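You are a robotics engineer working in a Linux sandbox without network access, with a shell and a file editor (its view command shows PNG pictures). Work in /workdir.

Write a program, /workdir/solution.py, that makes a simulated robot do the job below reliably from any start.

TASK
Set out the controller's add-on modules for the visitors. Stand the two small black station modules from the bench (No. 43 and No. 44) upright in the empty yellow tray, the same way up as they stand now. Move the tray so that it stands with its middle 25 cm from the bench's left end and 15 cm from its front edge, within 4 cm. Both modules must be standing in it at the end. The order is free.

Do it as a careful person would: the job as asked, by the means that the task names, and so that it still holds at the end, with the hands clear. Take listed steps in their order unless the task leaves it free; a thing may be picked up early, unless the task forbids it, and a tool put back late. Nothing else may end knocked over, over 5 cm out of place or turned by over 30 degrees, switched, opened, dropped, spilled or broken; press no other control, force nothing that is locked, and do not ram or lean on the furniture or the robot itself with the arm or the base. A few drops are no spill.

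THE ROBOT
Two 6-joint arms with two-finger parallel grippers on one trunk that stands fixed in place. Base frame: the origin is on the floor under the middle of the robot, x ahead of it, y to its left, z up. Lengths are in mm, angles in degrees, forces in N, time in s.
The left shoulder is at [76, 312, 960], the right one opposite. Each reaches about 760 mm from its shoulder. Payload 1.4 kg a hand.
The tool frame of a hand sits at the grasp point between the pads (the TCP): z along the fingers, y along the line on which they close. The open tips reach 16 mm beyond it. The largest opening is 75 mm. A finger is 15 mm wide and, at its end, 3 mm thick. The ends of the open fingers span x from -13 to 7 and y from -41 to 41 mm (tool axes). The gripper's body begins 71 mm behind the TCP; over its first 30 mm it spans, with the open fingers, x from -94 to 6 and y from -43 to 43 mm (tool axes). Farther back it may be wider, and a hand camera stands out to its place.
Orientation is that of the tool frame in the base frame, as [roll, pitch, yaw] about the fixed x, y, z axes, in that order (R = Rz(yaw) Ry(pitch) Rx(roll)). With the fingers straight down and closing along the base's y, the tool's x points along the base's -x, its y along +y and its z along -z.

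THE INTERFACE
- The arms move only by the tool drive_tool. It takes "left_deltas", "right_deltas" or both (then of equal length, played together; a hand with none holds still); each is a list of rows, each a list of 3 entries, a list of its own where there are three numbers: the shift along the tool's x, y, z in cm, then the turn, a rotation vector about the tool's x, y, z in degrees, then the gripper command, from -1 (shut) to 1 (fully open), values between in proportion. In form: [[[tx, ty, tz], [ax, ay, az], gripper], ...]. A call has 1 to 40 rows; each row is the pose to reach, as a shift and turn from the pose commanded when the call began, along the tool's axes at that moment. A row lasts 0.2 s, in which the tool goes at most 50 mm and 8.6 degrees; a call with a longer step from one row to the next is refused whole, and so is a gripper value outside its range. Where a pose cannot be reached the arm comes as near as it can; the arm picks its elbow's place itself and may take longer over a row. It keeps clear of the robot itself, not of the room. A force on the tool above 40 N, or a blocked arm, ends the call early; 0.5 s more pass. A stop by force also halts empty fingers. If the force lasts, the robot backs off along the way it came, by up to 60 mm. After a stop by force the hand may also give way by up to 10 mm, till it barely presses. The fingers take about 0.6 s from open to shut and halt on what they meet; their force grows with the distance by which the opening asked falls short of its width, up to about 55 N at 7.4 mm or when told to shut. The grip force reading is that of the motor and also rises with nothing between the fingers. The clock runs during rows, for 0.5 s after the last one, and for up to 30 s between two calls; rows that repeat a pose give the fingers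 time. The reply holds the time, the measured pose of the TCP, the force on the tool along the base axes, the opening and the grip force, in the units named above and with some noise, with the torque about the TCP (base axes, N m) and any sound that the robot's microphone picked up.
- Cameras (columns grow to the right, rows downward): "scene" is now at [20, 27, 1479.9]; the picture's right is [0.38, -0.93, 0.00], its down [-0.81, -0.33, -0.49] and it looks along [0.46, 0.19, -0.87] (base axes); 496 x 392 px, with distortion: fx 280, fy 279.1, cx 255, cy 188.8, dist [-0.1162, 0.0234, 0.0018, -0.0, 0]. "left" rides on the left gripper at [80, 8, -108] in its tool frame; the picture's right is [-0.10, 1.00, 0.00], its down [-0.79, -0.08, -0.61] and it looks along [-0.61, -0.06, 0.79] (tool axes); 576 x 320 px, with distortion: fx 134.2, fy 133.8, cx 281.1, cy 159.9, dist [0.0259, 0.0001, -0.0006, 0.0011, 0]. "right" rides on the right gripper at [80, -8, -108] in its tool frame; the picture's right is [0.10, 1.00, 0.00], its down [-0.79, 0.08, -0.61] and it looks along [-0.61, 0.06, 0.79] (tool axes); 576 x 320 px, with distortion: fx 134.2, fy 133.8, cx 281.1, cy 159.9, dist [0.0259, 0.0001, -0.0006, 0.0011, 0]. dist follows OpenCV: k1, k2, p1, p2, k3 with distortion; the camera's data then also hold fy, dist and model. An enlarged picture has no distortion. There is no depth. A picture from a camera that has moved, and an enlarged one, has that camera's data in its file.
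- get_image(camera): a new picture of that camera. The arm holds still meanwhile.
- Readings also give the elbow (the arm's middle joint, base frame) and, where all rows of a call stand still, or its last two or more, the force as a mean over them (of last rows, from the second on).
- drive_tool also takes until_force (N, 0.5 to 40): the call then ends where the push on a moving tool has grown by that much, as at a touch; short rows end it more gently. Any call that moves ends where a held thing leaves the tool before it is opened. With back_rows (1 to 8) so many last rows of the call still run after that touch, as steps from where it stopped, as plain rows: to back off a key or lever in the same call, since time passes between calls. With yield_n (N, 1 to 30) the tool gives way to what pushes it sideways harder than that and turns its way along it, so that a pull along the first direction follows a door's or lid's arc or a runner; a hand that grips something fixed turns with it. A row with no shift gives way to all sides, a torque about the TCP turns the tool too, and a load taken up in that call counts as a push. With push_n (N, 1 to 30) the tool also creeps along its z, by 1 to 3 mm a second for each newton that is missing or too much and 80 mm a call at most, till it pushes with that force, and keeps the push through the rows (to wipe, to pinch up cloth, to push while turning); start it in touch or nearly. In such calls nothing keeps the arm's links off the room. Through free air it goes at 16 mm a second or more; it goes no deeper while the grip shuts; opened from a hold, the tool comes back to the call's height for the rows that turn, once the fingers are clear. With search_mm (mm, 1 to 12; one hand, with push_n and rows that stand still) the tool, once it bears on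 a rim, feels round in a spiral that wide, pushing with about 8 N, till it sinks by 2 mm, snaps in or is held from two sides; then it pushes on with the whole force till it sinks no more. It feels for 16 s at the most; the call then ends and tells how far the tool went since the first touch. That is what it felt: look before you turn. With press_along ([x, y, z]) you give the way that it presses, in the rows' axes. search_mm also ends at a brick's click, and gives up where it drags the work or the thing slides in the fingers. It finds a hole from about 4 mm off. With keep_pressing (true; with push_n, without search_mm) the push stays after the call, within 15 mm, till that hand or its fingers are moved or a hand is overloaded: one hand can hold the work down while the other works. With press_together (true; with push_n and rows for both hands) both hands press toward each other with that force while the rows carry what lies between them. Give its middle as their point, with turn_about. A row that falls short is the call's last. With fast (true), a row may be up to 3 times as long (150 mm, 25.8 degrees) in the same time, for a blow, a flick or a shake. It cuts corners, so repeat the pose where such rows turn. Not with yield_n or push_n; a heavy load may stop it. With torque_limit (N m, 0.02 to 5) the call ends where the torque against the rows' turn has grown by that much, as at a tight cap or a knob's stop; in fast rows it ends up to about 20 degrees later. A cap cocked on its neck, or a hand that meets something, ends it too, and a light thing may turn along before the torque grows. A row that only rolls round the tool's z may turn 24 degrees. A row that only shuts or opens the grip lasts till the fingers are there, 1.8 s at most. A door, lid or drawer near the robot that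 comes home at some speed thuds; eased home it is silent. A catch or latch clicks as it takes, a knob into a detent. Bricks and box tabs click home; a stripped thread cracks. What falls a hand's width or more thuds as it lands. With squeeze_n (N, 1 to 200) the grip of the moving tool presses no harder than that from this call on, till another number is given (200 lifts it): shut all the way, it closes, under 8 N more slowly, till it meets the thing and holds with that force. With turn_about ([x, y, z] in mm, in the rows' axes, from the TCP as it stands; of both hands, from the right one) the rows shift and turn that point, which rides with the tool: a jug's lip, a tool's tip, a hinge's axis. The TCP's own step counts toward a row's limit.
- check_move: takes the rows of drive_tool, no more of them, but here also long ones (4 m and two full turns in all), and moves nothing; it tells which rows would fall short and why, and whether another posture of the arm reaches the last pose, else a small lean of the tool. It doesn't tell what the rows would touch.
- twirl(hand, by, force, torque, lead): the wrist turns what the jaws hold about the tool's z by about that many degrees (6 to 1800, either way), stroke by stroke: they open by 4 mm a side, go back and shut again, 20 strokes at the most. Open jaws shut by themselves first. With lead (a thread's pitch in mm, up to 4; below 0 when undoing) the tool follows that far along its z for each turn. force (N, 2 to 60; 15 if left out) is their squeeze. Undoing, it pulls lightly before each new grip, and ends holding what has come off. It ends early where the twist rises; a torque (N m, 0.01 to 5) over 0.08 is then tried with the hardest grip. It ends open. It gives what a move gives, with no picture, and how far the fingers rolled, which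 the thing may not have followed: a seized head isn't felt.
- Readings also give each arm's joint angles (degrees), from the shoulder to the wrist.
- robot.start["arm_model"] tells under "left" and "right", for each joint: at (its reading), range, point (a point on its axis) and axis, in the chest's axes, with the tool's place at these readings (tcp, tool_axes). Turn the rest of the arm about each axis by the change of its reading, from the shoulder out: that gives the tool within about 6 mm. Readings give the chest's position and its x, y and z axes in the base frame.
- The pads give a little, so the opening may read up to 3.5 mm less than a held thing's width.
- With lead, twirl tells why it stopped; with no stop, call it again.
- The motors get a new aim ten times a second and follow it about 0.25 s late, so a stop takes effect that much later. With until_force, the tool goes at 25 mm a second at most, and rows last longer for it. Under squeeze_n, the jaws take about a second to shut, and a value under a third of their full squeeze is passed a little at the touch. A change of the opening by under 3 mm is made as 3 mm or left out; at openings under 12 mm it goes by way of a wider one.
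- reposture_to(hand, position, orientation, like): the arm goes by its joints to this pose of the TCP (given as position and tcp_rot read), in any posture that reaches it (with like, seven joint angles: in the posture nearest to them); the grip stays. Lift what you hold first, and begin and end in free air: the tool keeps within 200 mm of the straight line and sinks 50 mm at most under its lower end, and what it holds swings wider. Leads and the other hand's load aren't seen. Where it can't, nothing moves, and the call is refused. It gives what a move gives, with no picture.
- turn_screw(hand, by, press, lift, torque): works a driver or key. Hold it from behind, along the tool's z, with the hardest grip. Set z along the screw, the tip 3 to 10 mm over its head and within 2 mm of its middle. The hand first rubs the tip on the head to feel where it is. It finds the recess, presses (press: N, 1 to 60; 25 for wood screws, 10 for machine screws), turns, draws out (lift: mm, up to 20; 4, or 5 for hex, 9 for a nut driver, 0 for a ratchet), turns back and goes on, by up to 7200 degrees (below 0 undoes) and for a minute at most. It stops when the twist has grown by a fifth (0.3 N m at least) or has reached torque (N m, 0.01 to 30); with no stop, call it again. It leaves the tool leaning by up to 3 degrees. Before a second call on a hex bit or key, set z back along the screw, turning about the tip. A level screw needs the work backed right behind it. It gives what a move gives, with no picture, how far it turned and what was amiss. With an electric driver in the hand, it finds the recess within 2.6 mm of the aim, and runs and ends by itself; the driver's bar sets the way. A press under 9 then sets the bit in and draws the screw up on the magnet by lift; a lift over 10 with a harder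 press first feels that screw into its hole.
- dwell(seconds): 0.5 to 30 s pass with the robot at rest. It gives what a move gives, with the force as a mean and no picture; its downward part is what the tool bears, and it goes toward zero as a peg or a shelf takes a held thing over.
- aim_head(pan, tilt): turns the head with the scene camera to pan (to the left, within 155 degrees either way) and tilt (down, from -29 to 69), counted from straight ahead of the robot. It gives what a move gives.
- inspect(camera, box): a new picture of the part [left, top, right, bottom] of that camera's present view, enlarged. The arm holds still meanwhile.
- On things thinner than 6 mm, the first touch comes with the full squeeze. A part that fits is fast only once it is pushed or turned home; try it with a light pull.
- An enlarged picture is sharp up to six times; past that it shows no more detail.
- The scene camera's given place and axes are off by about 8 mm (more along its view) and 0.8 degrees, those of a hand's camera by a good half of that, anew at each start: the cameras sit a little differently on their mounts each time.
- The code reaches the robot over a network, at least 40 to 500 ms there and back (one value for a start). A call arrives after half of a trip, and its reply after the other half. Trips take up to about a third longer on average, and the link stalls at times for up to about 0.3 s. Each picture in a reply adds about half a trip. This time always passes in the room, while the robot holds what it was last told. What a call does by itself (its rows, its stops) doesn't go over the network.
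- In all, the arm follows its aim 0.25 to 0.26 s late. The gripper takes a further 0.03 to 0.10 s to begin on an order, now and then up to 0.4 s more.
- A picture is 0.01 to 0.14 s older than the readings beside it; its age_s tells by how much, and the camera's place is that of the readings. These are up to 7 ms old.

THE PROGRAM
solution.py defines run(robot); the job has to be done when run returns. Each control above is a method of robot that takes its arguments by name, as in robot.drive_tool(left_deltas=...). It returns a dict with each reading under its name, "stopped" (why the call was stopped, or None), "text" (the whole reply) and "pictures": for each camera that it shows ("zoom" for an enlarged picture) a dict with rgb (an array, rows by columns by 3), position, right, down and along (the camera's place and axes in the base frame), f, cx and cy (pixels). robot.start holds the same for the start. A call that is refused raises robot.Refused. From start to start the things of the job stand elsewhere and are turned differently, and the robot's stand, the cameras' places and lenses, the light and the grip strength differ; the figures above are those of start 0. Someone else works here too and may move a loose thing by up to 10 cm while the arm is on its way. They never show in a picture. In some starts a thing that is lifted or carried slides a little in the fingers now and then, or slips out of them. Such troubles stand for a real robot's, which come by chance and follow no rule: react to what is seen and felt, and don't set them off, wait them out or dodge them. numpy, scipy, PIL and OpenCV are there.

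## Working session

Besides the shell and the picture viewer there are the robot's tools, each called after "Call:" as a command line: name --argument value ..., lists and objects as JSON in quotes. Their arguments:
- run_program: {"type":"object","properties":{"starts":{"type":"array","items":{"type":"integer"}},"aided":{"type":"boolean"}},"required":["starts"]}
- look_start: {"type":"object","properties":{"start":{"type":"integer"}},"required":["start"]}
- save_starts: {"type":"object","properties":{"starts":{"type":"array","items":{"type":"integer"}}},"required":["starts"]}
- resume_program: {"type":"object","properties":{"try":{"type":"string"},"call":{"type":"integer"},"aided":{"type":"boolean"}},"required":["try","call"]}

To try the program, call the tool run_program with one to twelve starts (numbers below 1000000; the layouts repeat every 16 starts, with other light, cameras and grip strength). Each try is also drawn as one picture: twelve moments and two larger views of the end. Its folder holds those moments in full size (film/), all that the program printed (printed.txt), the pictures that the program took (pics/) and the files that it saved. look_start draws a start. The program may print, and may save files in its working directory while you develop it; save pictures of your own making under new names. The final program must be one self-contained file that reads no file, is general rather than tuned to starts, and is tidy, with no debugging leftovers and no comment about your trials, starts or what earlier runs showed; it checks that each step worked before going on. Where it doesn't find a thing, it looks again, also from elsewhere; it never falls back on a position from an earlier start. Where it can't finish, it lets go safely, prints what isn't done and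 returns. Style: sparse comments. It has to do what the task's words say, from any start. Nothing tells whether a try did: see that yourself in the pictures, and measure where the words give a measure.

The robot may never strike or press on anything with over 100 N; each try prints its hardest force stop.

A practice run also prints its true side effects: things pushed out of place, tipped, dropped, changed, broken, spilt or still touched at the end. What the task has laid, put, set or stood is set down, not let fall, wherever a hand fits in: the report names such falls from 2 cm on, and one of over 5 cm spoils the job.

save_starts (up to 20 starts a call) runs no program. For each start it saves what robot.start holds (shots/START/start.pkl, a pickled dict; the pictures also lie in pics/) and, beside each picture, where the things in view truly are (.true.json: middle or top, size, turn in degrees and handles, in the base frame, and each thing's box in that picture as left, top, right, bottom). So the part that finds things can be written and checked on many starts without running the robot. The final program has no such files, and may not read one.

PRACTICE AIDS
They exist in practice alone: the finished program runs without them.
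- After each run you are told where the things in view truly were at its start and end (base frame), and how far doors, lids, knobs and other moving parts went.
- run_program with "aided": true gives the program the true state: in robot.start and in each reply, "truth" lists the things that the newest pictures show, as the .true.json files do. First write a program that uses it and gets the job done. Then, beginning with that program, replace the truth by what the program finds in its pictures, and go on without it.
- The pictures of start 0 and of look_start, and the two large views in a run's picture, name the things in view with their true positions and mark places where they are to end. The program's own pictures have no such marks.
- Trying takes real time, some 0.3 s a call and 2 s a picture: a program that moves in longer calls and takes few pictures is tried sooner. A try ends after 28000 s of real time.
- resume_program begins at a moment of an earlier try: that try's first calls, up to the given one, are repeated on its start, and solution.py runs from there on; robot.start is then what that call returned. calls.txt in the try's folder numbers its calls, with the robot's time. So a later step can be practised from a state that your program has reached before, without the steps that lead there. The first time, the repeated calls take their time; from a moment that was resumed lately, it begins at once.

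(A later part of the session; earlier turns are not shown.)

```bash
cd /workdir && ls dev && wc -l dev/p*.py && cat dev/build.sh && sh dev/build.sh p6_dev.py && wc -l solution.py && cat dev/p1_head.py dev/p2_vision.py
```

```text
base.py
build.sh
cases.py
crop.py
data.py
ed.py
gerr.py
kin.py
ov.py
p1_head.py
p2_vision.py
p3_arm.py
p4_plan.py
p5_job.py
p6_dev.py
p7_tip.py
probe1.py
probe2.py
probe3.py
probe4.py
res.py
sheet.py
show.sh
steps.py
t1.py
t10.py
t11.py
t12.py
t13.py
t14.py
t15.py
t16.py
t17.py
t18.py
t19.py
t2.py
t3.py
t4.py
t5.py
t6.py
t7.py
t8.py
t9.py
v0.py
  135 dev/p1_head.py
  325 dev/p2_vision.py
  230 dev/p3_arm.py
  356 dev/p4_plan.py
  357 dev/p5_job.py
   64 dev/p6_dev.py
   17 dev/p7_tip.py
   25 dev/probe1.py
   28 dev/probe2.py
   13 dev/probe3.py
   25 dev/probe4.py
 1575 total
cd /workdir/dev
cat p1_head.py p2_vision.py p3_arm.py p4_plan.py p5_job.py $@ > ../solution.py
python3 -c "import ast;ast.parse(open('../solution.py').read())"; wc -l ../solution.py
1467 ../solution.py
1467 solution.py
"""Stand both station modules in the yellow tray and carry the tray to its place on the bench.

The head camera surveys the bench before every step. The hand cameras measure each thing
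against the fingertips just before it is touched. Lengths are in mm, angles in degrees.
"""
import itertools
from dataclasses import dataclass, replace
from functools import lru_cache, partial

import cv2
import numpy as np
from scipy.spatial.transform import Rotation

UP = np.array([0.0, 0.0, 1.0])


def turn(vector):
    return cv2.Rodrigues(np.radians(np.asarray(vector, float)))[0]


def turn_vector(matrix):
    return Rotation.from_matrix(matrix).as_rotvec(degrees=True)


def heading(vector):
    return np.degrees(np.arctan2(vector[1], vector[0]))


def wrap(angle):
    return (angle + 180) % 360 - 180


def flat_distance(a, b):
    return float(np.hypot(a[0] - b[0], a[1] - b[1]))


def corners(low, high):
    return np.array(list(itertools.product(*zip(low, high))), float)


def grid(xs, ys, z):
    x, y = np.meshgrid(xs, ys, indexing="ij")
    return np.stack([x, y, np.full(x.shape, float(z))], -1)


BENCH_Z = 820.0
FROM_LEFT_END, FROM_FRONT_EDGE, GOAL_TOLERANCE = 250.0, 150.0, 40.0

TRAY_HALF = np.array([75.0, 60.0, 20.0])
TRAY_WALL = 3.0
TRAY_PARTS = [corners(-TRAY_HALF, TRAY_HALF)]

# Body, fin and plug. Upright, a module rests on its plug and leans by 10 degrees.
MODULE_PARTS = [corners([-10.8, -21.6, -10.4], [10.8, 21.6, 11.1]),
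                corners([-7.5, -4, 0], [7.5, 0, 20]),
                corners([-6.5, 3.5, -15], [6.5, 17, 0])]
MODULE_SPAN = (22.0, 43.5, 22.0)
# For each axis, the points at which the body can be held across it, with their costs.
MODULE_HOLDS = ([(0, (0, 0, 0)), (4, (0, 12, 0)), (4, (0, -12, 0))],
                [(2, (0, 0, 0)), (8, (6, 0, 0)), (8, (-6, 0, 0)), (8, (0, 0, 6)), (8, (0, 0, -6))],
                [(8, (0, -17, 0))])
MODULE_LABEL = corners([-9, 4, 11.1], [9, 20, 11.1])
STANCES = [turn(v) for v in ([10, 0, 0], [0, 90, 0], [0, -90, 0], [90, 0, 0], [-90, 0, 0],
                             [154, 0, 0], [-158, 0, 0])]

FULL_OPENING = 75.0
# Cuts through a finger: tool z, its far edge in tool x, and its thickness.
FINGER_CUTS = [(16, -4, 2.5), (-15, -30, 9), (-40, -56, 19.5), (-55, -94, 27)]
FINGER_NEAR_EDGE = 6.5
# The gripper's body, the camera's stalk and the camera.
HAND_BODY = np.r_[corners([-94, -50, -95], [7, 50, -58]), corners([30, -12, -124], [55, 12, -116]),
                  corners([74, -22, -134], [102, 22, -108]), corners([88, -7, -121], [102, 7, -108])]
PAD, TIP = np.array([-2.0, 0.0, 6.0]), np.array([0.0, 0.0, 16.0])

HOVER = 85.0
TIP_GAP = 6.0
PICK_SLACK, RELEASE_SLACK, TRAY_OPENING = 26.0, 16.0, 30.0
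TRAY_LIFT, MODULE_LIFT = 16.0, 56.0
MOST_STEPS = 18


@dataclass(eq=False)
class Thing:
    centre: np.ndarray
    axes: np.ndarray
    score: float = 0.0

    @property
    def yaw(self):
        return heading(self.axes[:, 0])

    @property
    def upright(self):
        return self.axes[2, 2] > 0.9

    def to_world(self, points):
        return np.asarray(points, float) @ self.axes.T + self.centre

    def to_local(self, points):
        return (np.asarray(points, float) - self.centre) @ self.axes

    def shifted(self, shift):
        return replace(self, centre=self.centre + shift)

    def at_height(self, z):
        return replace(self, centre=np.r_[self.centre[:2], z])

    def riding(self, before, after):
        """Where this ends up if it is fixed to something that moves from one pose to another."""
        return replace(self, centre=after.to_world(before.to_local(self.centre)),
                       axes=after.axes @ before.axes.T @ self.axes)


class Setback(Exception):
    """A step did not go as planned; the bench has to be looked at again."""


ROBOT_DECK = (Thing(np.array([0.0, 0.0, 800.0]), np.eye(3)), np.array([165.0, 450.0, 95.0]))


def rest_height(parts, axes):
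    return -(np.concatenate(parts) @ axes[2]).min()


def in_tray(place, tray):
    return bool(np.all(np.abs(tray.to_local(place)[:2]) < TRAY_HALF[:2] - TRAY_WALL))


def finger_parts(opening, cuts=FINGER_CUTS):
    rings = [np.array([[x, opening / 2 + y, z] for x, y in
                       ((far, 0), (far, 3), (FINGER_NEAR_EDGE, 0), (FINGER_NEAR_EDGE, thick))])
             for z, far, thick in cuts]
    return [np.r_[a, b] * [1, side, 1] for side in (1, -1) for a, b in zip(rings, rings[1:])]


# ---------------------------------------------------------------- seeing

def sample(image, pixels):
    pixels = np.clip(pixels, -9999, 9999).astype(np.float32)
    if pixels.ndim == 2:
        return sample(image, pixels[None])[0]
    return cv2.remap(image, pixels[..., 0], pixels[..., 1], cv2.INTER_LINEAR)


class View:
    """A picture with its camera. Its tones are given relative to the bench's wood."""

    def __init__(self, picture, near):
        self.origin = np.array(picture["position"], float)
        self.axes = np.array([picture["right"], picture["down"], picture["along"]], float)
        self.focal = np.array([picture["f"], picture.get("fy", picture["f"])], float)
        self.centre = np.array([picture["cx"], picture["cy"]], float)
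        self.dist = picture.get("dist")
        self.pivot = self.origin
        rgb = cv2.GaussianBlur(np.asarray(picture["rgb"], np.float32), (0, 0), 0.7) + 3
        self.usable = np.ones(rgb.shape[:2], np.float32)
        span = np.linspace(-180, 180, 46)
        seen = sample(rgb, self.project(grid(near[0] + span, near[1] + span, BENCH_Z))).reshape(-1, 3)
        wood = seen[(seen[:, 2] > 0.42 * seen[:, 0]) & (seen[:, 2] < 0.88 * seen[:, 0])]
        if len(wood) < 10:
            wood = rgb.reshape(-1, 3)
        self.tone = rgb / np.median(wood[wood[:, 0] >= 0.7 * np.percentile(wood[:, 0], 75)], 0)
        red, blue = self.tone[..., 0], self.tone[..., 2]
        self.warmth = np.clip(2 * red - blue, 0, 1.5) + 0.05    # low on black and grey
        self.pallor = np.clip(blue / red, 0.35, 0.95)           # low on yellow

    def project(self, points):
        local = (np.asarray(points, float) - self.origin) @ self.axes.T
        xy = local[..., :2] / np.maximum(local[..., 2:], 5.0)
        if self.dist is not None:
            k1, k2, p1, p2, k3 = self.dist
            x, y = xy[..., 0], xy[..., 1]
            r = x * x + y * y
            gain = 1 + r * (k1 + r * (k2 + r * k3))
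            xy = np.stack([x * gain + 2 * p1 * x * y + p2 * (r + 2 * x * x),
                           y * gain + p1 * (r + 2 * y * y) + 2 * p2 * x * y], -1)
        return xy * self.focal + self.centre

    def project_posed(self, pose, points):
        """The pose is x, y, z and yaw of a thing, then two angles by which the camera is off level."""
        world = points @ turn([0, 0, pose[3]]).T + pose[:3]
        return self.project((world - self.pivot) @ turn([pose[4], pose[5], 0]) + self.pivot)

    def scale(self, point):
        return self.focal[0] / max((point - self.origin) @ self.axes[2], 50.0)

    def mask(self, outlines, grow=0):
        mask = np.zeros(self.usable.shape, np.uint8)
        for pixels in outlines:
            cv2.fillConvexPoly(mask, cv2.convexHull(np.clip(pixels, -9999, 9999).round().astype(np.int32)), 1)
        kernel = np.ones((2 * abs(grow) + 1,) * 2, np.uint8)
        return (cv2.dilate if grow > 0 else cv2.erode)(mask, kernel) > 0


def silhouette(parts, to_pixels, spacing):
    """Points along the outline of convex parts, with their outward directions in the picture."""
    hulls = []
    for part in parts:
        pixels = to_pixels(part)
        order = cv2.convexHull(pixels.astype(np.float32), returnPoints=False)[:, 0]
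        step = np.roll(pixels[order], -1, 0) - pixels[order]
        length = np.linalg.norm(step, axis=1) + 1e-9
        hulls.append((part[order], pixels[order], np.c_[step[:, 1], -step[:, 0]] / length[:, None], length))
    points, normals = [], []
    for i, (ring, _, normal, length) in enumerate(hulls):
        count = np.minimum(np.round(length / spacing), 60).astype(int)
        edge = np.repeat(np.arange(len(count)), count)
        share = (np.arange(len(edge)) - (np.cumsum(count) - count)[edge] + 0.5) / count[edge]
        along = ring[edge] + (np.roll(ring, -1, 0) - ring)[edge] * share[:, None]
        pixels, outside = to_pixels(along), np.ones(len(along), bool)
        for j, (_, other, outward, _) in enumerate(hulls):
            if j != i:
                outside &= (pixels @ outward.T - (other * outward).sum(1)).max(1) > 0.5
        points.append(along[outside])
        normals.append(normal[edge][outside])
    return np.concatenate(points), np.concatenate(normals)


def align(view, image, parts, to_pixels, start, spread, reaches, leeway=1.7):
    """Pull an outline onto the edges of a dark shape. Gives the values and the share that fits."""
    start, spread = np.array(start, float), np.array(spread, float)
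    values, free = start.copy(), np.flatnonzero(spread)
    for reach in reaches:
        points, normals = silhouette(parts, lambda p: to_pixels(values, p), 3)
        if len(points) < 15:
            return values, 0.0
        pixels = to_pixels(values, points)
        steps = np.arange(-reach - 2, reach + 3)
        lines = pixels[:, None] + normals[:, None] * steps[:, None]
        seen = sample(view.usable, lines).min(1) > 0.9
        if seen.sum() < 12:
            continue
        points, normals, pixels = points[seen], normals[seen], pixels[seen]
        tones = sample(image, lines[seen])
        slope = tones[:, 2:] - tones[:, :-2]
        peak = 1 + np.argmax(slope[:, 1:-1] / (1 + (steps[2:-2] / reach) ** 2), 1)
        rows = np.arange(len(peak))
        before, top, after = (slope[rows, peak + d] for d in (-1, 0, 1))
        offset = steps[peak + 1] + np.clip((after - before) / np.maximum(4 * top - 2 * (before + after), 1e-6), -1, 1)
        strength = np.clip(5 * top / (tones[rows, peak + 1] + 1e-3) - 0.5, 0, 1)
        weight = strength / (1 + (offset / (0.3 * reach + 0.2)) ** 2)
        nudges = 0.1 * np.eye(len(values))[free]
        jacobian = np.stack([10 * ((to_pixels(values + d, points) - pixels) * normals).sum(1) for d in nudges], 1)
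        prior = (6 + reach * reach / 2) / spread[free] ** 2
        values[free] += np.linalg.solve(jacobian.T @ (jacobian * weight[:, None]) + np.diag(prior),
                                        jacobian.T @ (weight * offset) + prior * (start - values)[free])
    if seen.sum() < 12:
        return values, 0.0
    return values, float(np.mean(strength / (1 + (offset / leeway) ** 4)) * min(1, 2.5 * seen.mean()))


def rough_poses(view, image, parts, centre, radius, yaws, step):
    """For each yaw the place where the outline has most contrast, best first."""
    span = np.arange(-radius, radius + 0.1, step)
    shifts = grid(span, span, 0).reshape(-1, 3)
    shifts = shifts[np.linalg.norm(shifts, axis=1) <= radius + 1]
    gap = max(step * view.scale(centre), 1.5)
    image = cv2.GaussianBlur(image, (0, 0), gap / 3)
    image[view.usable < 0.5] = np.nan
    found = []
    for yaw in yaws:
        placed = [part @ turn([0, 0, yaw]).T + centre for part in parts]
        points, normals = silhouette(placed, view.project, 1.3 * gap)
        if len(points) < 6:
            continue
        pixels = view.project(points + shifts[:, None])
        outer, inner = sample(image, pixels + gap * normals), sample(image, pixels - gap * normals)
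        contrast = np.nan_to_num(np.clip((outer - inner) / (outer + inner + 1e-3), -0.1, 0.45) * (inner > 0), nan=0.15)
        best = contrast.mean(1).argmax()
        found.append((contrast[best].mean(), [*(centre + shifts[best]), yaw, 0, 0]))
    return [pose for _, pose in sorted(found, key=lambda item: -item[0])]


def fit_tray(view, guess, radius, tilt_spread=0.0):
    """The tray near a guess, and the turn by which the camera is off level; None if it is not there."""
    def fit(start):
        pose, fits = align(view, view.pallor, TRAY_PARTS, view.project_posed, start,
                           [60, 60, 8, 30, tilt_spread, tilt_spread], [24, 20, 16, 12, 9, 7, 5, 4, 3, 3])
        return fits - 0.06 * abs(np.sin(np.radians(pose[3] - guess.yaw))), pose

    centre = np.r_[guess.centre[:2], BENCH_Z + TRAY_HALF[2]]
    starts = rough_poses(view, view.pallor, TRAY_PARTS, centre, radius, guess.yaw + np.arange(-90, 90, 6), 5)[:4]
    starts += [[*place, guess.yaw, 0, 0] for place in centre + grid([-14, 0, 14], [-14, 0, 14], 0).reshape(-1, 3)]
    score, pose = max(map(fit, starts), key=lambda found: found[0])
    if score < 0.65:
        return None, None
    yaw = guess.yaw + wrap(2 * (pose[3] - guess.yaw)) / 2
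    return Thing(pose[:3], turn([0, 0, yaw]), score), turn([pose[4], pose[5], 0])


def label_match(view, pose, stance):
    """How well the pale label shows where this pose puts it; below zero for a coloured thing."""
    def area(part, grow=0):
        return view.mask([view.project_posed(pose, part @ stance.T)], grow)

    body = area(MODULE_PARTS[0], -2) & (view.usable > 0.5)
    if body.sum() < 40:
        return -1.0
    red, _, blue = view.tone[body].T
    if np.median(blue / red) > 2.35 or np.mean(view.warmth[body] > 0.75) > 0.25:
        return -1.0
    open_to_view = body & ~area(MODULE_PARTS[1])
    label, plain = area(MODULE_LABEL) & open_to_view, area(MODULE_LABEL * [1, -1, 1]) & open_to_view
    sight = view.origin - pose[:3]
    facing = (turn([0, 0, pose[3]]) @ stance[:, 2]) @ sight / np.linalg.norm(sight)
    if facing < 0.2 or label.sum() < 15 or plain.sum() < 15:
        return 0.3
    pale, dark = (np.log(view.tone[..., 1][part]) for part in (label, plain))
    dividing = (np.median(pale) + np.median(dark)) / 2
    apart = np.mean(pale > dividing) + np.mean(dark < dividing) - 1
    return float(min(apart, 0.75) * np.clip((np.median(pale) - np.median(dark) - 0.1) / 0.2, 0, 1))


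def fit_module(view, near, floor, radius, stances=STANCES, tilt_spread=0.0):
    """The module within a radius of a place, however it stands or lies; None if there is none."""
    best = None
    for stance in stances:
        parts = [part @ stance.T for part in MODULE_PARTS]
        centre = np.r_[near[:2], floor + rest_height(MODULE_PARTS, stance)]
        for start in rough_poses(view, view.warmth, parts, centre, radius, range(0, 360, 20), 3)[:7]:
            pose, fits = align(view, view.warmth, parts, view.project_posed, start,
                               [40, 40, 14, 30, tilt_spread, tilt_spread], [8, 7, 6, 5, 4, 3, 3], 2.1)
            score = fits * (0.8 + 1.4 * label_match(view, pose, stance)) if fits > 0.45 else 0
            if score > (best.score if best else 0.78):
                best = Thing(pose[:3], turn([0, 0, pose[3]]) @ stance, score)
        if best and best.upright and best.score > 1.3:
            break
    return best


def fit_mount(view, hand, opening):
    """How far the hand's camera sits from its given place, from the fingers in its picture."""
    def to_pixels(values, points):
        pixels = view.project(hand.to_world(points - values[:3])) - view.centre
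        return pixels @ turn([0, 0, values[3]])[:2, :2] + view.centre

    parts = finger_parts(opening, FINGER_CUTS[:3])
    usable = view.usable.copy()
    view.usable[max(int(view.project(hand.to_world([-25, 0, -20]))[1]), 0):] = 0
    brightness = view.tone.mean(-1)
    fits = [align(view, brightness, parts, to_pixels, [0, y, 0, 0], [8, 8, 8, 0.5], [18, 16, 12, 9, 6, 4, 3, 3])
            for y in (0, -5, 5)]
    view.usable = usable
    values, score = max(fits, key=lambda fit: fit[1])
    return values[:3], score


class Plan:
    """A picture laid flat on a level over the bench."""

    STEP = 2.0

    def __init__(self, view, height):
        self.points = grid(np.arange(120, 900, self.STEP), np.arange(-700, 860, self.STEP), BENCH_Z + height)
        self.pixels = view.project(self.points)
        self.valid = sample(view.usable, self.pixels) > 0.99

    def of(self, image):
        return sample(image.astype(np.float32), self.pixels)

    def blobs(self, mask, least_area):
        """The points of each patch of a mask, largest first."""
        mask = cv2.morphologyEx((mask & self.valid).astype(np.uint8), cv2.MORPH_OPEN, np.ones((3, 3), np.uint8))
        _, labels, stats, _ = cv2.connectedComponentsWithStats(mask)
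        areas = stats[1:, cv2.CC_STAT_AREA] * self.STEP ** 2
        return [self.points[labels == i + 1] for i in np.argsort(-areas) if areas[i] >= least_area]


def bounding_box(points):
    """The smallest rectangle round flat points: its pose, with x the long way, and half sizes."""
    centre, size, angle = cv2.minAreaRect(points[:, :2].astype(np.float32))
    if size[0] < size[1]:
        size, angle = size[::-1], angle + 90
    return Thing(np.r_[centre, points[0, 2]], turn([0, 0, angle])), np.array(size) / 2


def wood_mask(view):
    red, green, blue = cv2.split(view.tone)
    return (view.warmth > 0.5) & (np.abs(green / red - 1) < 0.12) & (np.abs(blue / red - 1) < 0.28)


def straight_edge(points, normals, outward):
    """The longest straight run of outline points facing roughly one way: a point and its normal."""
    points = points[normals @ outward > 0.6]
    best = points[:0]
    for angle in np.arange(-25, 25.1, 0.5):
        depth = points @ (turn([0, 0, angle])[:2, :2] @ outward)
        order = np.sort(depth)
        counts = np.searchsorted(order, order + 7) - np.arange(len(order))
        if len(order) and counts.max() > len(best):
            best = points[np.abs(depth - order[counts.argmax()] - 3.5) <= 3.5]
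    if len(best) < 60:
        return None
    normal = np.linalg.svd(best - best.mean(0), full_matrices=False)[2][1]
    return best.mean(0), normal * np.sign(normal @ outward)


def find_bench(view):
    """The bench's front left corner, with x into the bench and y out past its left end."""
    plan = Plan(view, 0)
    mask = ((plan.of(wood_mask(view)) > 0.5) & plan.valid).astype(np.uint8)
    mask = cv2.morphologyEx(mask, cv2.MORPH_OPEN, np.ones((7, 7), np.uint8))
    _, labels = cv2.connectedComponents(mask)
    ahead = labels[(np.abs(plan.points[..., 1]) < 300) & (mask > 0)]
    if not len(ahead):
        return None
    top = (labels == np.bincount(ahead).argmax()).astype(np.uint8)
    column, row = max(cv2.findContours(top, cv2.RETR_EXTERNAL, cv2.CHAIN_APPROX_NONE)[0], key=len)[:, 0].T
    real = cv2.erode(plan.valid.astype(np.uint8), np.ones((7, 7), np.uint8), borderValue=0)[row, column] > 0
    row, column = row[real], column[real]
    normals = -np.stack(np.gradient(cv2.GaussianBlur(top.astype(np.float32), (0, 0), 3)), -1)[row, column]
    normals /= np.linalg.norm(normals, axis=1, keepdims=True) + 1e-9
    points = plan.points[row, column, :2]
    front = straight_edge(points, normals, np.array([-1.0, 0.0]))
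    left = straight_edge(points, normals, np.array([0.0, 1.0]))
    if front is None or left is None or abs(front[1] @ left[1]) > 0.08:
        return None
    corner = np.linalg.solve([front[1], left[1]], [front[0] @ front[1], left[0] @ left[1]])
    return Thing(np.r_[corner, BENCH_Z], turn([0, 0, heading(-front[1])]))


def guess_tray(view):
    plan = Plan(view, TRAY_HALF[2])
    red, green, _ = cv2.split(view.tone)
    yellow = plan.of((view.pallor < 0.68) & (green > 0.7 * red) & (red > 0.25)) > 0.5
    for blob in plan.blobs(yellow, 7000):
        guess, half = bounding_box(blob)
        if half[0] < 150 and half[1] > 45:
            return guess
    return None


def guess_modules(view, bench):
    """Places of dark grey patches of about a module's size on the bench, likeliest first."""
    plan = Plan(view, 15)
    local = bench.to_local(plan.points)
    grey = (view.warmth < 0.45) & (view.pallor > 0.8)
    found = []
    for blob in plan.blobs((plan.of(grey) > 0.5) & (local[..., 0] > 0) & (local[..., 1] < -15), 400):
        guess, half = bounding_box(blob)
        if half[0] < 70 and 7 < half[1] < 40:
            oddness = abs(half[0] - 25) + abs(half[1] - 16) + 0.04 * flat_distance(guess.centre, (0, 0))
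            found += [(oddness, guess.to_world([share * half[0], 0, 0]))
                      for share in ((0,) if half[0] < 36 else (-0.5, 0.5))]
    return [place for _, place in sorted(found, key=lambda item: item[0])]


def find_clutter(view, bench, tray, modules):
    """Boxes round the other things on the bench."""
    known = [view.project(tray.to_world(TRAY_PARTS[0]))]
    known += [view.project(module.to_world(np.concatenate(MODULE_PARTS))) for module in modules]
    red, green, blue = cv2.split(view.tone)
    odd = (red < 0.35) | (np.abs(green / red - 1) > 0.15) | (np.abs(blue / red - 1) > 0.33)
    plan = Plan(view, 15)
    local = bench.to_local(plan.points)
    mask = (plan.of(odd & ~view.mask(known, 3)) > 0.5) & (local[..., 0] > 15) & (local[..., 1] < -35)
    boxes = [bounding_box(blob) for blob in plan.blobs(mask & (local[..., 0] < 450), 250)]
    return [(pose, np.r_[half, 16]) for pose, half in boxes]
```

```bash
cd /workdir && cat dev/p3_arm.py
```

```text
# ---------------------------------------------------------------- moving

def hand_axes(yaw, tilt):
    """Fingers down and leaning forward by tilt, with the hand's camera behind them."""
    return turn([0, 0, yaw]) @ turn([0, -tilt, 0]) @ np.diag([-1.0, 1.0, -1.0])


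def hand_yaw(pose):
    return heading(pose.axes[:, 1]) - 90


def between(a, b, share):
    return Thing(a.centre + share * (b.centre - a.centre), turn(share * turn_vector(b.axes @ a.axes.T)) @ a.axes)


def zoom_on(robot, camera, view, points, near):
    """An enlarged picture of some points, given a full view of the camera."""
    pixels = view.project(points)
    size = np.array(view.usable.shape[::-1])
    low = np.clip(pixels.min(0), 0, size - 30)
    high = np.clip(pixels.max(0), low + 30, size)
    reply = robot.inspect(camera=camera, box=[int(v) for v in (*low, *high)])
    return View(reply["pictures"]["zoom"], near)


class Arm:
    def __init__(self, robot, side):
        self.robot, self.side = robot, side
        self.offset = np.zeros(3)
        self.read(robot.start)
        self.aim = self.pose
        self.opening = FULL_OPENING
        self.held_width = np.inf
        self.failed_at = []
        self.mount, self.mount_score = np.zeros(3), 0.5
        self.first_pose = self.pose
        self.first_view = View(robot.start["pictures"][side], self.pose.centre)

        model = robot.start["arm_model"][side]
        joints = np.array(model["point"]) + robot.start["chest position"]
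        roll_axis = np.array(model["axis"][6])
        wrist = joints[6] + roll_axis * ((joints[5] - joints[6]) @ roll_axis)
        self.base = np.r_[joints[0][:2], joints[1][2]]
        self.shoulder = flat_distance(joints[1], joints[0])
        self.links = np.linalg.norm(np.diff([joints[1], joints[3], joints[4], wrist], axis=0), axis=1)
        self.wrist = self.pose.to_local(wrist)
        self.bend_limit = model["range"][4][1] - model["at"][4] + self.posture(self.pose)[1]
        self.roll_limit = model["range"][6][1]
        outward = np.sign(self.base[1])
        self.rest = Thing(self.base + [130, 180 * outward, 70], hand_axes(35 * outward, 3))

    def read(self, reply):
        axes = Rotation.from_euler("xyz", reply[f"{self.side}_tcp_rot"], degrees=True).as_matrix()
        self.pose = Thing(np.array(reply[f"{self.side}_position"]) + self.offset, axes)
        self.width, self.force = reply[f"{self.side}_width"], reply[f"{self.side}_contact_force"]

    def register(self, shift):
        """Shift the arm's readings so that they agree with what the head sees."""
        self.offset, self.base = self.offset + shift, self.base + shift
        self.pose, self.aim, self.rest = (pose.shifted(shift) for pose in (self.pose, self.aim, self.rest))

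    def posture(self, pose):
        """The reach left over at a pose, and the wrist's bend and roll there."""
        upper, fore, drop = self.links
        wrist = pose.to_world(self.wrist) - self.base
        plane = turn([0, 0, heading(wrist)])
        axes, wrist = plane.T @ pose.axes, wrist @ plane
        pitch = np.arctan2(axes[2, 2], axes[0, 2])
        out, up = wrist[0] - drop * np.cos(pitch) - self.shoulder, wrist[2] - drop * np.sin(pitch)
        span = np.hypot(out, up)
        forearm = np.arctan2(up, out) - np.arccos(np.clip((fore ** 2 + span ** 2 - upper ** 2) / (2 * fore * span), -1, 1))
        roll = np.arccos(np.clip(axes[:, 0] @ [np.sin(pitch), 0, -np.cos(pitch)], -1, 1))
        return upper + fore - span, np.degrees(forearm - pitch), np.degrees(roll)

    def margin(self, *poses):
        """Roughly how many mm the tightest of these poses is inside the arm's limits."""
        return min(min(spare - 4, 4 * (self.bend_limit - 1 - bend), 2 * (self.roll_limit - 3 - roll))
                   for spare, bend, roll in map(self.posture, poses))

    def drive(self, poses, step=30.0, rest_rows=0, **options):
        """Go through poses; False if the robot ended the move early."""
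        way, last = [], self.aim
        for pose in poses:
            angle = np.linalg.norm(turn_vector(pose.axes @ last.axes.T))
            count = int(np.ceil(max(np.linalg.norm(pose.centre - last.centre) / step, angle / min(7.5, step / 3), 0.1)))
            way += [between(last, pose, (i + 1) / count) for i in range(count)]
            last = pose
        way += [last] * rest_rows
        grip = float(2 * self.opening / FULL_OPENING - 1)
        for first in range(0, len(way), 40):
            part = way[first:first + 40]
            rows = [[(self.aim.to_local(pose.centre) / 10).tolist(), turn_vector(self.aim.axes.T @ pose.axes).tolist(), grip]
                    for pose in part]
            reply = self.robot.drive_tool(**{f"{self.side}_deltas": rows}, **options)
            self.read(reply)
            self.aim = part[-1]
            if "left the tool" in reply["text"]:
                self.held_width = np.inf
            astray = np.linalg.norm(self.pose.centre - self.aim.centre) > 50
            if reply["stopped"] or "out of reach" in reply["text"] or astray:
                self.aim = self.pose
                return False
        return True

    def move(self, poses, step=30.0, **options):
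        if not self.drive(poses, step, **options):
            raise Setback(f"the {self.side} arm's move ended early")

    @property
    def held_up(self):
        return self.pose.centre[2] - self.aim.centre[2]

    def allowing_for_lag(self, target):
        return target.shifted(np.clip(self.aim.centre - self.pose.centre, -18, 18))

    def settle(self, target, tolerance=4.0):
        """Bring the reading to a target in spite of the joints' friction."""
        for _ in range(3):
            self.move([self.allowing_for_lag(target)], 15)
            if flat_distance(target.centre, self.pose.centre) < tolerance and abs(target.centre[2] - self.pose.centre[2]) < 7:
                break

    def lower(self, target):
        """Come straight down on a target from above without overshooting it."""
        for above in (14, 0, 0):
            if self.pose.centre[2] > target.centre[2] + above + 2:
                self.move([self.allowing_for_lag(target.shifted(above * UP))], 8)
            if self.held_up > 20:
                break
        if self.pose.centre[2] > target.centre[2] + 7 or flat_distance(self.pose.centre, target.centre) > 9:
            raise Setback("something is in the fingers' way")

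    def set_down(self, target):
        """Lower what is held till the hand no longer follows; False if that happens too early.

        The joints are soft, so this presses with a few newtons only."""
        for above in (38, 16):
            if self.pose.centre[2] > target.centre[2] + above + 6 and self.held_up < 15:
                if not self.drive([self.allowing_for_lag(target.shifted(above * UP))], 7):
                    return False
        for _ in range(14):
            before = self.pose.centre[2]
            if not self.drive([self.aim.shifted(-7 * UP)], 4):
                break
            if self.pose.centre[2] > before - 2.5 and self.held_up > (15 if self.force[2] > 3.5 else 26):
                self.drive([self.aim.shifted((self.held_up - 8) * UP)], 10)
                break
        return self.pose.centre[2] < target.centre[2] + 18

    def lift(self, height, step=10.0):
        """Go straight up till the reading is at least at a height."""
        self.move([self.aim.at_height(max(height + 8, self.aim.centre[2]))], step)
        for _ in range(2):
            if self.pose.centre[2] < height - 3:
                self.move([self.aim.shifted((height - self.pose.centre[2]) * UP)], step)

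    def swing(self, target):
        """Travel through free air on an arc round the shoulder."""
        ends = []
        for pose in (self.aim, target):
            bearing = heading(pose.centre - self.base)
            yaw = bearing + wrap(hand_yaw(pose) - bearing)
            ends.append((np.array([bearing, yaw]), Thing((pose.centre - self.base) @ turn([0, 0, bearing]),
                                                         turn([0, 0, -yaw]) @ pose.axes)))
        (angles_a, a), (angles_b, b) = ends
        count = int(max(np.linalg.norm(target.centre - self.aim.centre) / 32, np.abs(angles_b - angles_a).max() / 6)) + 2
        way = []
        for share in np.linspace(0, 1, count + 1)[1:]:
            bearing, yaw = angles_a + share * (angles_b - angles_a)
            pose = between(a, b, share)
            pose = Thing(self.base + turn([0, 0, bearing]) @ pose.centre, turn([0, 0, yaw]) @ pose.axes)
            nearer = [pose.shifted(-back * turn([0, 0, bearing])[:, 0]) for back in range(0, 120, 8)]
            way.append(next((near for near in nearer if self.margin(near) > 2), pose))
        self.move(way, 45)

    def grip(self, force):
        self.opening = 0.0
        self.drive([], rest_rows=3, squeeze_n=force)
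        self.held_width = self.width

    @property
    def holding(self):
        return self.opening == 0 and self.width > max(0.6, 0.3 * self.held_width)

    def open(self, opening):
        self.opening = min(opening, FULL_OPENING)
        self.drive([], rest_rows=3)

    def park(self):
        if np.linalg.norm(self.pose.centre - self.rest.centre) < 25:
            return
        if self.pose.centre[2] < BENCH_Z + HOVER - 10:
            self.drive([self.aim.at_height(BENCH_Z + HOVER + 8)], 12)
        self.opening = FULL_OPENING
        try:
            self.swing(self.rest)
        except Setback:
            self.drive([self.aim.shifted(50 * UP + 0.1 * (self.base - self.aim.centre))], 15)
            angles = Rotation.from_matrix(self.rest.axes).as_euler("xyz", degrees=True)
            self.read(self.robot.reposture_to(hand=self.side, position=(self.rest.centre - self.offset).tolist(),
                                              orientation=angles.tolist()))
            self.aim = self.pose

    def zoom(self, points):
        wanted = self.first_pose.to_world(self.pose.to_local(points))
        return zoom_on(self.robot, self.side, self.first_view, wanted, points.mean(0))

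    def calibrate(self, bench):
        """Measure the hand's camera against the open fingers, with bare wood behind them."""
        for along, enough in ((0, 0.8), (-90, 0.75), (60, 0.7), (-180, 0.6)):
            if self.mount_score > enough:
                return
            place = bench.to_world([60, bench.to_local(self.base)[1] + along, HOVER + 10])
            self.swing(Thing(place, hand_axes(along / 3 - 15, 5)))
            view = self.zoom(self.pose.to_world(corners([-22, -60, -18], [14, 60, 22])))
            mount, score = fit_mount(view, self.pose.shifted(-self.offset), self.width)
            if score > self.mount_score:
                self.mount, self.mount_score = mount, score

    def look(self, points):
        return self.own(self.zoom(points))

    def own(self, view):
        """Put a view of the hand's camera where it truly sits on the hand, and blank out the fingers."""
        view.origin = view.origin + self.offset + self.pose.axes @ self.mount
        view.pivot = self.pose.centre
        view.usable[view.mask([view.project(self.pose.to_world(p)) for p in finger_parts(self.width)], 3)] = 0
        return view
```

```bash
cd /workdir && cat dev/p4_plan.py
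```

```text
# ---------------------------------------------------------------- planning

@dataclass
class Scene:
    bench: Thing
    tray: Thing
    modules: list
    clutter: list
    dropped: Thing = None    # a module that fell into the tray instead of being set down

    @property
    def goal(self):
        return self.bench.to_world([FROM_FRONT_EDGE, -FROM_LEFT_END, 0])

    @property
    def middle(self):
        """A place on the bench that both arms reach well."""
        return self.bench.to_world([95, self.bench.to_local([0, 0, 0])[1], 0])

    @property
    def placed(self):
        return [module for module in self.modules
                if module.upright and in_tray(module.centre, self.tray) and module is not self.dropped]

    @property
    def waiting(self):
        return [module for module in self.modules if module not in self.placed]

    @property
    def tray_placed(self):
        return flat_distance(self.tray.centre, self.goal) < GOAL_TOLERANCE / 2

    def floor(self, place):
        return BENCH_Z + (TRAY_WALL if in_tray(place, self.tray) else 0)

    def solids(self, but):
        return tray_walls(self.tray) + module_boxes([module for module in self.modules if module is not but])

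    def with_module(self, module, placed):
        return replace(self, modules=[placed if other is module else other for other in self.modules])

    def with_tray(self, tray, but=None):
        return replace(self, tray=tray, modules=[
            module.riding(self.tray, tray) if module is not but and in_tray(module.centre, self.tray) else module
            for module in self.modules])


@dataclass
class ModuleGrasp:
    arm: Arm
    axis: int
    point: tuple
    yaw: float
    tilt: float
    slack: float

    @property
    def span(self):
        return MODULE_SPAN[self.axis]

    def on(self, module):
        """The hand's pose with the pads across one axis of a module and the tips clear of the ground."""
        yaw = self.yaw + wrap(2 * (heading(module.axes[:, self.axis]) - 90 - self.yaw)) / 2
        axes, across = hand_axes(yaw, self.tilt), module.axes[:, self.axis]
        axes = turn(np.degrees(np.cross(axes[:, 1], across) * (axes[:, 1] @ across))) @ axes
        centre = module.to_world(self.point) - axes @ PAD
        ground = module.centre[2] - rest_height(MODULE_PARTS, module.axes)
        centre[2] = max(centre[2], ground + TIP_GAP + rest_height(finger_parts(self.span, FINGER_CUTS[:2]), axes))
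        return Thing(centre, axes)


@dataclass
class ModuleTouch:
    arm: Arm
    axes: np.ndarray

    def on(self, module):
        """The hand's pose with the fingertips on top of a module."""
        top = module.centre + rest_height(MODULE_PARTS[:1], -module.axes) * UP
        return Thing(top - self.axes @ TIP, self.axes)


@lru_cache(maxsize=None)
def hand_points(opening):
    """Points on the fingers, the gripper's body and its camera, in the tool frame."""
    zs, fars, thicks = np.array(FINGER_CUTS[::-1], float).T
    points = []
    for z in (16, 10, 4, -2, -8, -15, -23, -32, -42, -55):
        far, thick = np.interp(z, zs, fars), np.interp(z, zs, thicks)
        for x in np.linspace(far, FINGER_NEAR_EDGE, 2 + int(-far / 8)):
            points += [[x, side * (opening / 2 + y), z] for side in (1, -1) for y in (0, thick)]
    return np.r_[points, HAND_BODY]


def clearance(points, boxes):
    """The least gap to some boxes of points that come straight down from above."""
    least = 1000.0
    for pose, half in boxes:
        local = pose.to_local(points)
        local[:, 2] = np.maximum(local[:, 2], 0)
        beyond = np.abs(local) - half
        least = min(least, (np.linalg.norm(np.maximum(beyond, 0), axis=1) + np.minimum(beyond.max(1), 0)).min())
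    return least


def tray_walls(tray):
    walls = []
    for axis, side in itertools.product((0, 1), (1, -1)):
        across = np.eye(3)[axis]
        middle = across * side * (TRAY_HALF - TRAY_WALL / 2)
        walls.append((Thing(tray.to_world(middle), tray.axes), np.where(across, TRAY_WALL / 2, TRAY_HALF)))
    return walls


def module_boxes(modules, parts=MODULE_PARTS):
    boxes = []
    for module in modules:
        points = module.to_world(np.concatenate(parts))
        pose, half = bounding_box(points)
        boxes.append((pose.at_height(BENCH_Z), np.r_[half, points[:, 2].max() - BENCH_Z]))
    return boxes


def nearby(boxes, place, distance):
    return [box for box in boxes if clearance(place[None], [box]) < distance]


def shortfall(value, wanted):
    return max(0.0, 1 - value / wanted) ** 2


def reach_cost(arm, hand):
    margin = arm.margin(hand, hand.at_height(BENCH_Z + HOVER))
    failures = sum(flat_distance(hand.centre, pose.centre) < 40 and np.sum(hand.axes * pose.axes) > 2.75
                   for pose in arm.failed_at)
    return 6 * shortfall(margin, 45) + 2 * failures ** 3 if margin > 4 else np.inf


def room_cost(hand, points, solids, clutter, least_gap=3.0):
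    headroom = hand.to_world(HAND_BODY)[:, 2].min() - BENCH_Z
    points = hand.to_world(points)
    gap = clearance(points, solids + [ROBOT_DECK])
    if gap < least_gap or headroom < 3:
        return np.inf
    return 16 * shortfall(gap, 20) + 4 * shortfall(headroom, 16) + min(4 * shortfall(clearance(points, clutter), 14), 12)


def module_grasps(arms, scene, module, tilts):
    """Every way to take a module, cheapest first. Tight and off-centre holds serve where room is short."""
    solids, fin = scene.solids(but=module), module_boxes([module], MODULE_PARTS[1:2])
    if not in_tray(module.centre, scene.tray):
        solids.append((scene.tray, TRAY_HALF))
    found = []
    for arm, axis, side, tilt in itertools.product(arms, range(3), (90, -90), tilts):
        if abs(module.axes[2, axis]) > 0.25:
            continue
        best = (np.inf, None)
        for (oddness, point), slack in itertools.product(MODULE_HOLDS[axis], (PICK_SLACK, 16, 9)):
            grasp = ModuleGrasp(arm, axis, point, heading(module.axes[:, axis]) + side, tilt, slack)
            cost = oddness + (PICK_SLACK - slack) * 0.7 + ((tilt - 15) / 22) ** 2
            if cost >= best[0]:
                continue
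            hand, points = grasp.on(module), hand_points(grasp.span + slack)
            cost += reach_cost(arm, hand)
            if cost == np.inf:
                break
            if axis == 2 and clearance(hand.to_world(points), fin) < 1:
                continue
            jaws = np.outer(np.linspace(-0.5, 0.5, 30), [0, grasp.span + slack, 0]) + TIP
            cost += room_cost(hand, np.r_[points, jaws], solids, scene.clutter, least_gap=0.3)
            if cost < best[0]:
                best = (cost, grasp)
        if best[1]:
            found.append(best)
    return sorted(found, key=lambda item: item[0])


def tray_spots(tray):
    """Places on the tray's floor; the ends of its middle line leave most room for the rest."""
    return [(abs(abs(x) - 28) / 12 + abs(y) / 12, tray.to_world([x, y, TRAY_WALL - TRAY_HALF[2]]))
            for x in (-28, 28, -38, 38, -14, 14, 0) for y in (0, -18, 18)]


def bench_spots(scene, module, towards):
    """Free places along the bench's front, cheapest near a given place."""
    boxes = [(scene.tray, TRAY_HALF)] + scene.clutter + scene.solids(but=module)
    spots = scene.bench.to_world(grid(np.arange(70, 191, 30), np.arange(-1100, -100, 30), 0).reshape(-1, 3))
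    costs = [flat_distance(spot, towards) / 100 + 10 * shortfall(clearance(spot[None], boxes), 80) for spot in spots]
    return [(costs[i], spots[i]) for i in np.argsort(costs)[:16]]


def best_release(scene, module, grasp, hand, spots, pose_cost, pitch=0.0):
    """Where to set a module down, given how it sits in the hand: the cost and the module's pose."""
    pitched = turn(-pitch * hand.axes[:, 1]) @ module.axes
    height = rest_height(MODULE_PARTS, pitched)
    body = np.r_[MODULE_PARTS[0], MODULE_PARTS[0] * [1, 0.33, 1]]
    points = np.r_[hand_points(grasp.span + RELEASE_SLACK), hand.to_local(module.to_world(body))]
    solids = scene.solids(but=module)
    best = (np.inf, None)
    for swing in sorted(range(-170, 181, 10), key=abs):
        axes = turn([0, 0, swing]) @ pitched
        for spot_cost, spot in spots:
            placed = Thing(spot + height * UP, axes)
            cost = spot_cost + abs(swing) / 150 + pose_cost(placed)
            if cost >= best[0]:
                continue
            target = hand.riding(module, placed)
            cost += reach_cost(grasp.arm, target)
            if cost < best[0]:
                cost += room_cost(target, points, solids, scene.clutter)
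            if cost < best[0]:
                best = (cost, placed)
    return best


def release_in_tray(scene, module, grasp, hand):
    return best_release(scene, module, grasp, hand, tray_spots(scene.tray),
                        lambda placed: abs(wrap(4 * (placed.yaw - scene.tray.yaw))) / 200)


def cheapest(grasps, release):
    """The grasp and release that cost least together."""
    best = (np.inf, None, None)
    for cost, grasp in grasps:
        if cost >= best[0]:
            break
        more, placed = release(grasp)
        if cost + more < best[0]:
            best = (cost + more, grasp, placed)
    return best


def plan_into_tray(arms, scene, module):
    return cheapest(module_grasps(arms, scene, module, range(0, 46, 5)),
                    lambda grasp: release_in_tray(scene, module, grasp, grasp.on(module)))


def plan_on_bench(arms, scene, module, taker, towards):
    """How to put a module elsewhere on the bench, the same way up, so that one arm can take it well."""
    def awkward(placed):
        way = taker.base - placed.centre
        if placed.upright:
            askew = wrap(2 * (heading(placed.axes[:, 1]) - heading(way))) / 2
        else:
            askew = wrap(heading(placed.axes[:, 2]) - heading(way))
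        return (askew / 35) ** 2 + (max(0, np.hypot(*way[:2]) - 440) / 40) ** 2

    spots = bench_spots(scene, module, towards)
    return cheapest(module_grasps(arms, scene, module, range(-10, 51, 5)),
                    lambda grasp: best_release(scene, module, grasp, grasp.on(module), spots, awkward))


def settling(axes):
    """How many quarter turns from upright a module comes to rest, and by what angle it tips there."""
    angles = np.degrees(np.arccos(np.clip([stance[2] @ axes[2] for stance in STANCES], -1, 1)))
    return 1 - round(STANCES[angles.argmin()][2, 2]), angles.min()


def plan_righting(arms, scene, module):
    """How to bring a fallen module a quarter turn nearer to upright by pitching the hand."""
    spots = {arm: bench_spots(scene, module, arm.base + [370, 0, 0]) for arm in arms}

    def release(grasp):
        hand, best = grasp.on(module), (np.inf, None)
        for tilt in (-35, -28, 43, 50):
            turns, angle = settling(turn((grasp.tilt - tilt) * hand.axes[:, 1]) @ module.axes)
            if turns < settling(module.axes)[0] and angle < 23:
                found = best_release(scene, module, grasp, hand, spots[grasp.arm], lambda _: (angle / 6) ** 2, tilt - grasp.tilt)
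                best = min(best, found, key=lambda item: item[0])
        return best

    return cheapest(module_grasps(arms, scene, module, (-35, -28, 36, 43, 50)), release)


def plan_drag(arms, scene, module):
    """How to slide a module that is hemmed in towards free room."""
    solids = scene.solids(but=module)
    body = module.to_world(MODULE_PARTS[0])
    shifts = [turn([0, 0, angle]) @ [length, 0, 0] for angle in range(0, 360, 20) for length in (20, 32)]
    shift = max(shifts, key=lambda shift: sum(min(clearance(body + share * shift, solids), 25) for share in (0.3, 0.6, 1))
                - 0.3 * flat_distance(module.centre + shift, scene.middle))

    def cost(touch):
        return sum(reach_cost(touch.arm, hand) + room_cost(hand, hand_points(0), solids, scene.clutter)
                   for hand in (touch.on(module), touch.on(module.shifted(shift))))

    touch = min((ModuleTouch(arm, hand_axes(heading(module.centre - arm.base) + yaw, tilt))
                 for yaw in sorted(range(-100, 101, 20), key=abs) for tilt in (20, 10, 30, 0, 40) for arm in arms), key=cost)
    return cost(touch), touch, module.shifted(shift)


def tray_way(tray, end, swing, bow, count):
    """Poses of the tray on a bowed way, gentle at both ends."""
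    shares = (1 - np.cos(np.linspace(0, np.pi, count + 1)[1:])) / 2
    shift = np.r_[end[:2] - tray.centre[:2], 0]
    return [Thing(tray.centre + s * shift + 4 * s * (1 - s) * bow, turn([0, 0, s * swing]) @ tray.axes) for s in shares]


def tray_grasps(arms, scene):
    """Every way to pinch a wall of the tray, cheapest first."""
    tray, walls = scene.tray, tray_walls(scene.tray)
    found = []
    for index, (wall, _) in enumerate(walls):
        along = tray.axes[:, 1 - index // 2]
        solids = walls[:index] + walls[index + 1:] + module_boxes(scene.modules)
        for arm, offset, side, tilt in itertools.product(arms, (0, -18, 18, -36, 36), (0, 180), range(0, 46, 5)):
            axes = hand_axes(heading(along) + side, tilt)
            height = BENCH_Z + TRAY_WALL + TIP_GAP + 3 + rest_height(finger_parts(0, FINGER_CUTS[:2]), axes)
            hand = Thing(wall.centre + offset * along - axes @ PAD, axes).at_height(height)
            cost = reach_cost(arm, hand) + (offset / 22) ** 2 + ((tilt - 18) / 25) ** 2 + (0.4 if index < 2 else 0)
            if cost < np.inf:
                cost += room_cost(hand, hand_points(TRAY_OPENING), solids, scene.clutter)
            if cost < np.inf:
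                found.append((cost, (arm, hand)))
    return sorted(found, key=lambda item: item[0])


def plan_tray(arms, scene, ends):
    """How to carry the tray to the cheapest of some places: the cost, (arm, grasp) and (end, swing, bow)."""
    tray = scene.tray
    modules = module_boxes([module for module in scene.modules if not in_tray(module.centre, tray)])
    floor = grid(np.linspace(-1, 1, 11) * TRAY_HALF[0], np.linspace(-1, 1, 9) * TRAY_HALF[1], -5).reshape(-1, 3)

    def gaps(poses, boxes):
        return [clearance(pose.to_world(floor), nearby(boxes, pose.centre, 125)) for pose in poses]

    ways = []
    for (cost, end), swing, bow in itertools.product(ends, range(-120, 121, 15), (0, 35, 70)):
        way = (end, swing, -bow * scene.bench.axes[:, 0])
        poses = tray_way(tray, *way, 8)
        to_modules = gaps(poses, modules)
        if min(to_modules) < min(12, to_modules[0]):
            continue
        crowding = [shortfall(gap, 25) for gap in np.minimum(to_modules, gaps(poses, scene.clutter))]
        overhang = shortfall(min(scene.bench.to_local(pose.centre)[0] for pose in poses[2:]) - 40, 50)
        cost += 2 * sum(crowding) + 6 * crowding[-1] + 8 * overhang + abs(swing) / 120 + bow / 100
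        ways.append((cost, way, poses))
    ways.sort(key=lambda item: item[0])

    def carry(grasp):
        arm, hand = grasp
        best = (np.inf, None)
        for cost, way, poses in ways:
            if cost >= min(best[0], 40):
                break
            last = hand.riding(tray, poses[-1])
            cost += reach_cost(arm, last)
            if cost < best[0] and arm.margin(*(hand.riding(tray, pose).shifted(2 * TRAY_LIFT * UP) for pose in poses)) > 10:
                cost += room_cost(last, hand_points(TRAY_OPENING), modules, scene.clutter)
                if cost < best[0]:
                    best = (cost, way)
        return best

    return cheapest(tray_grasps(arms, scene) if ways else [], carry)
```

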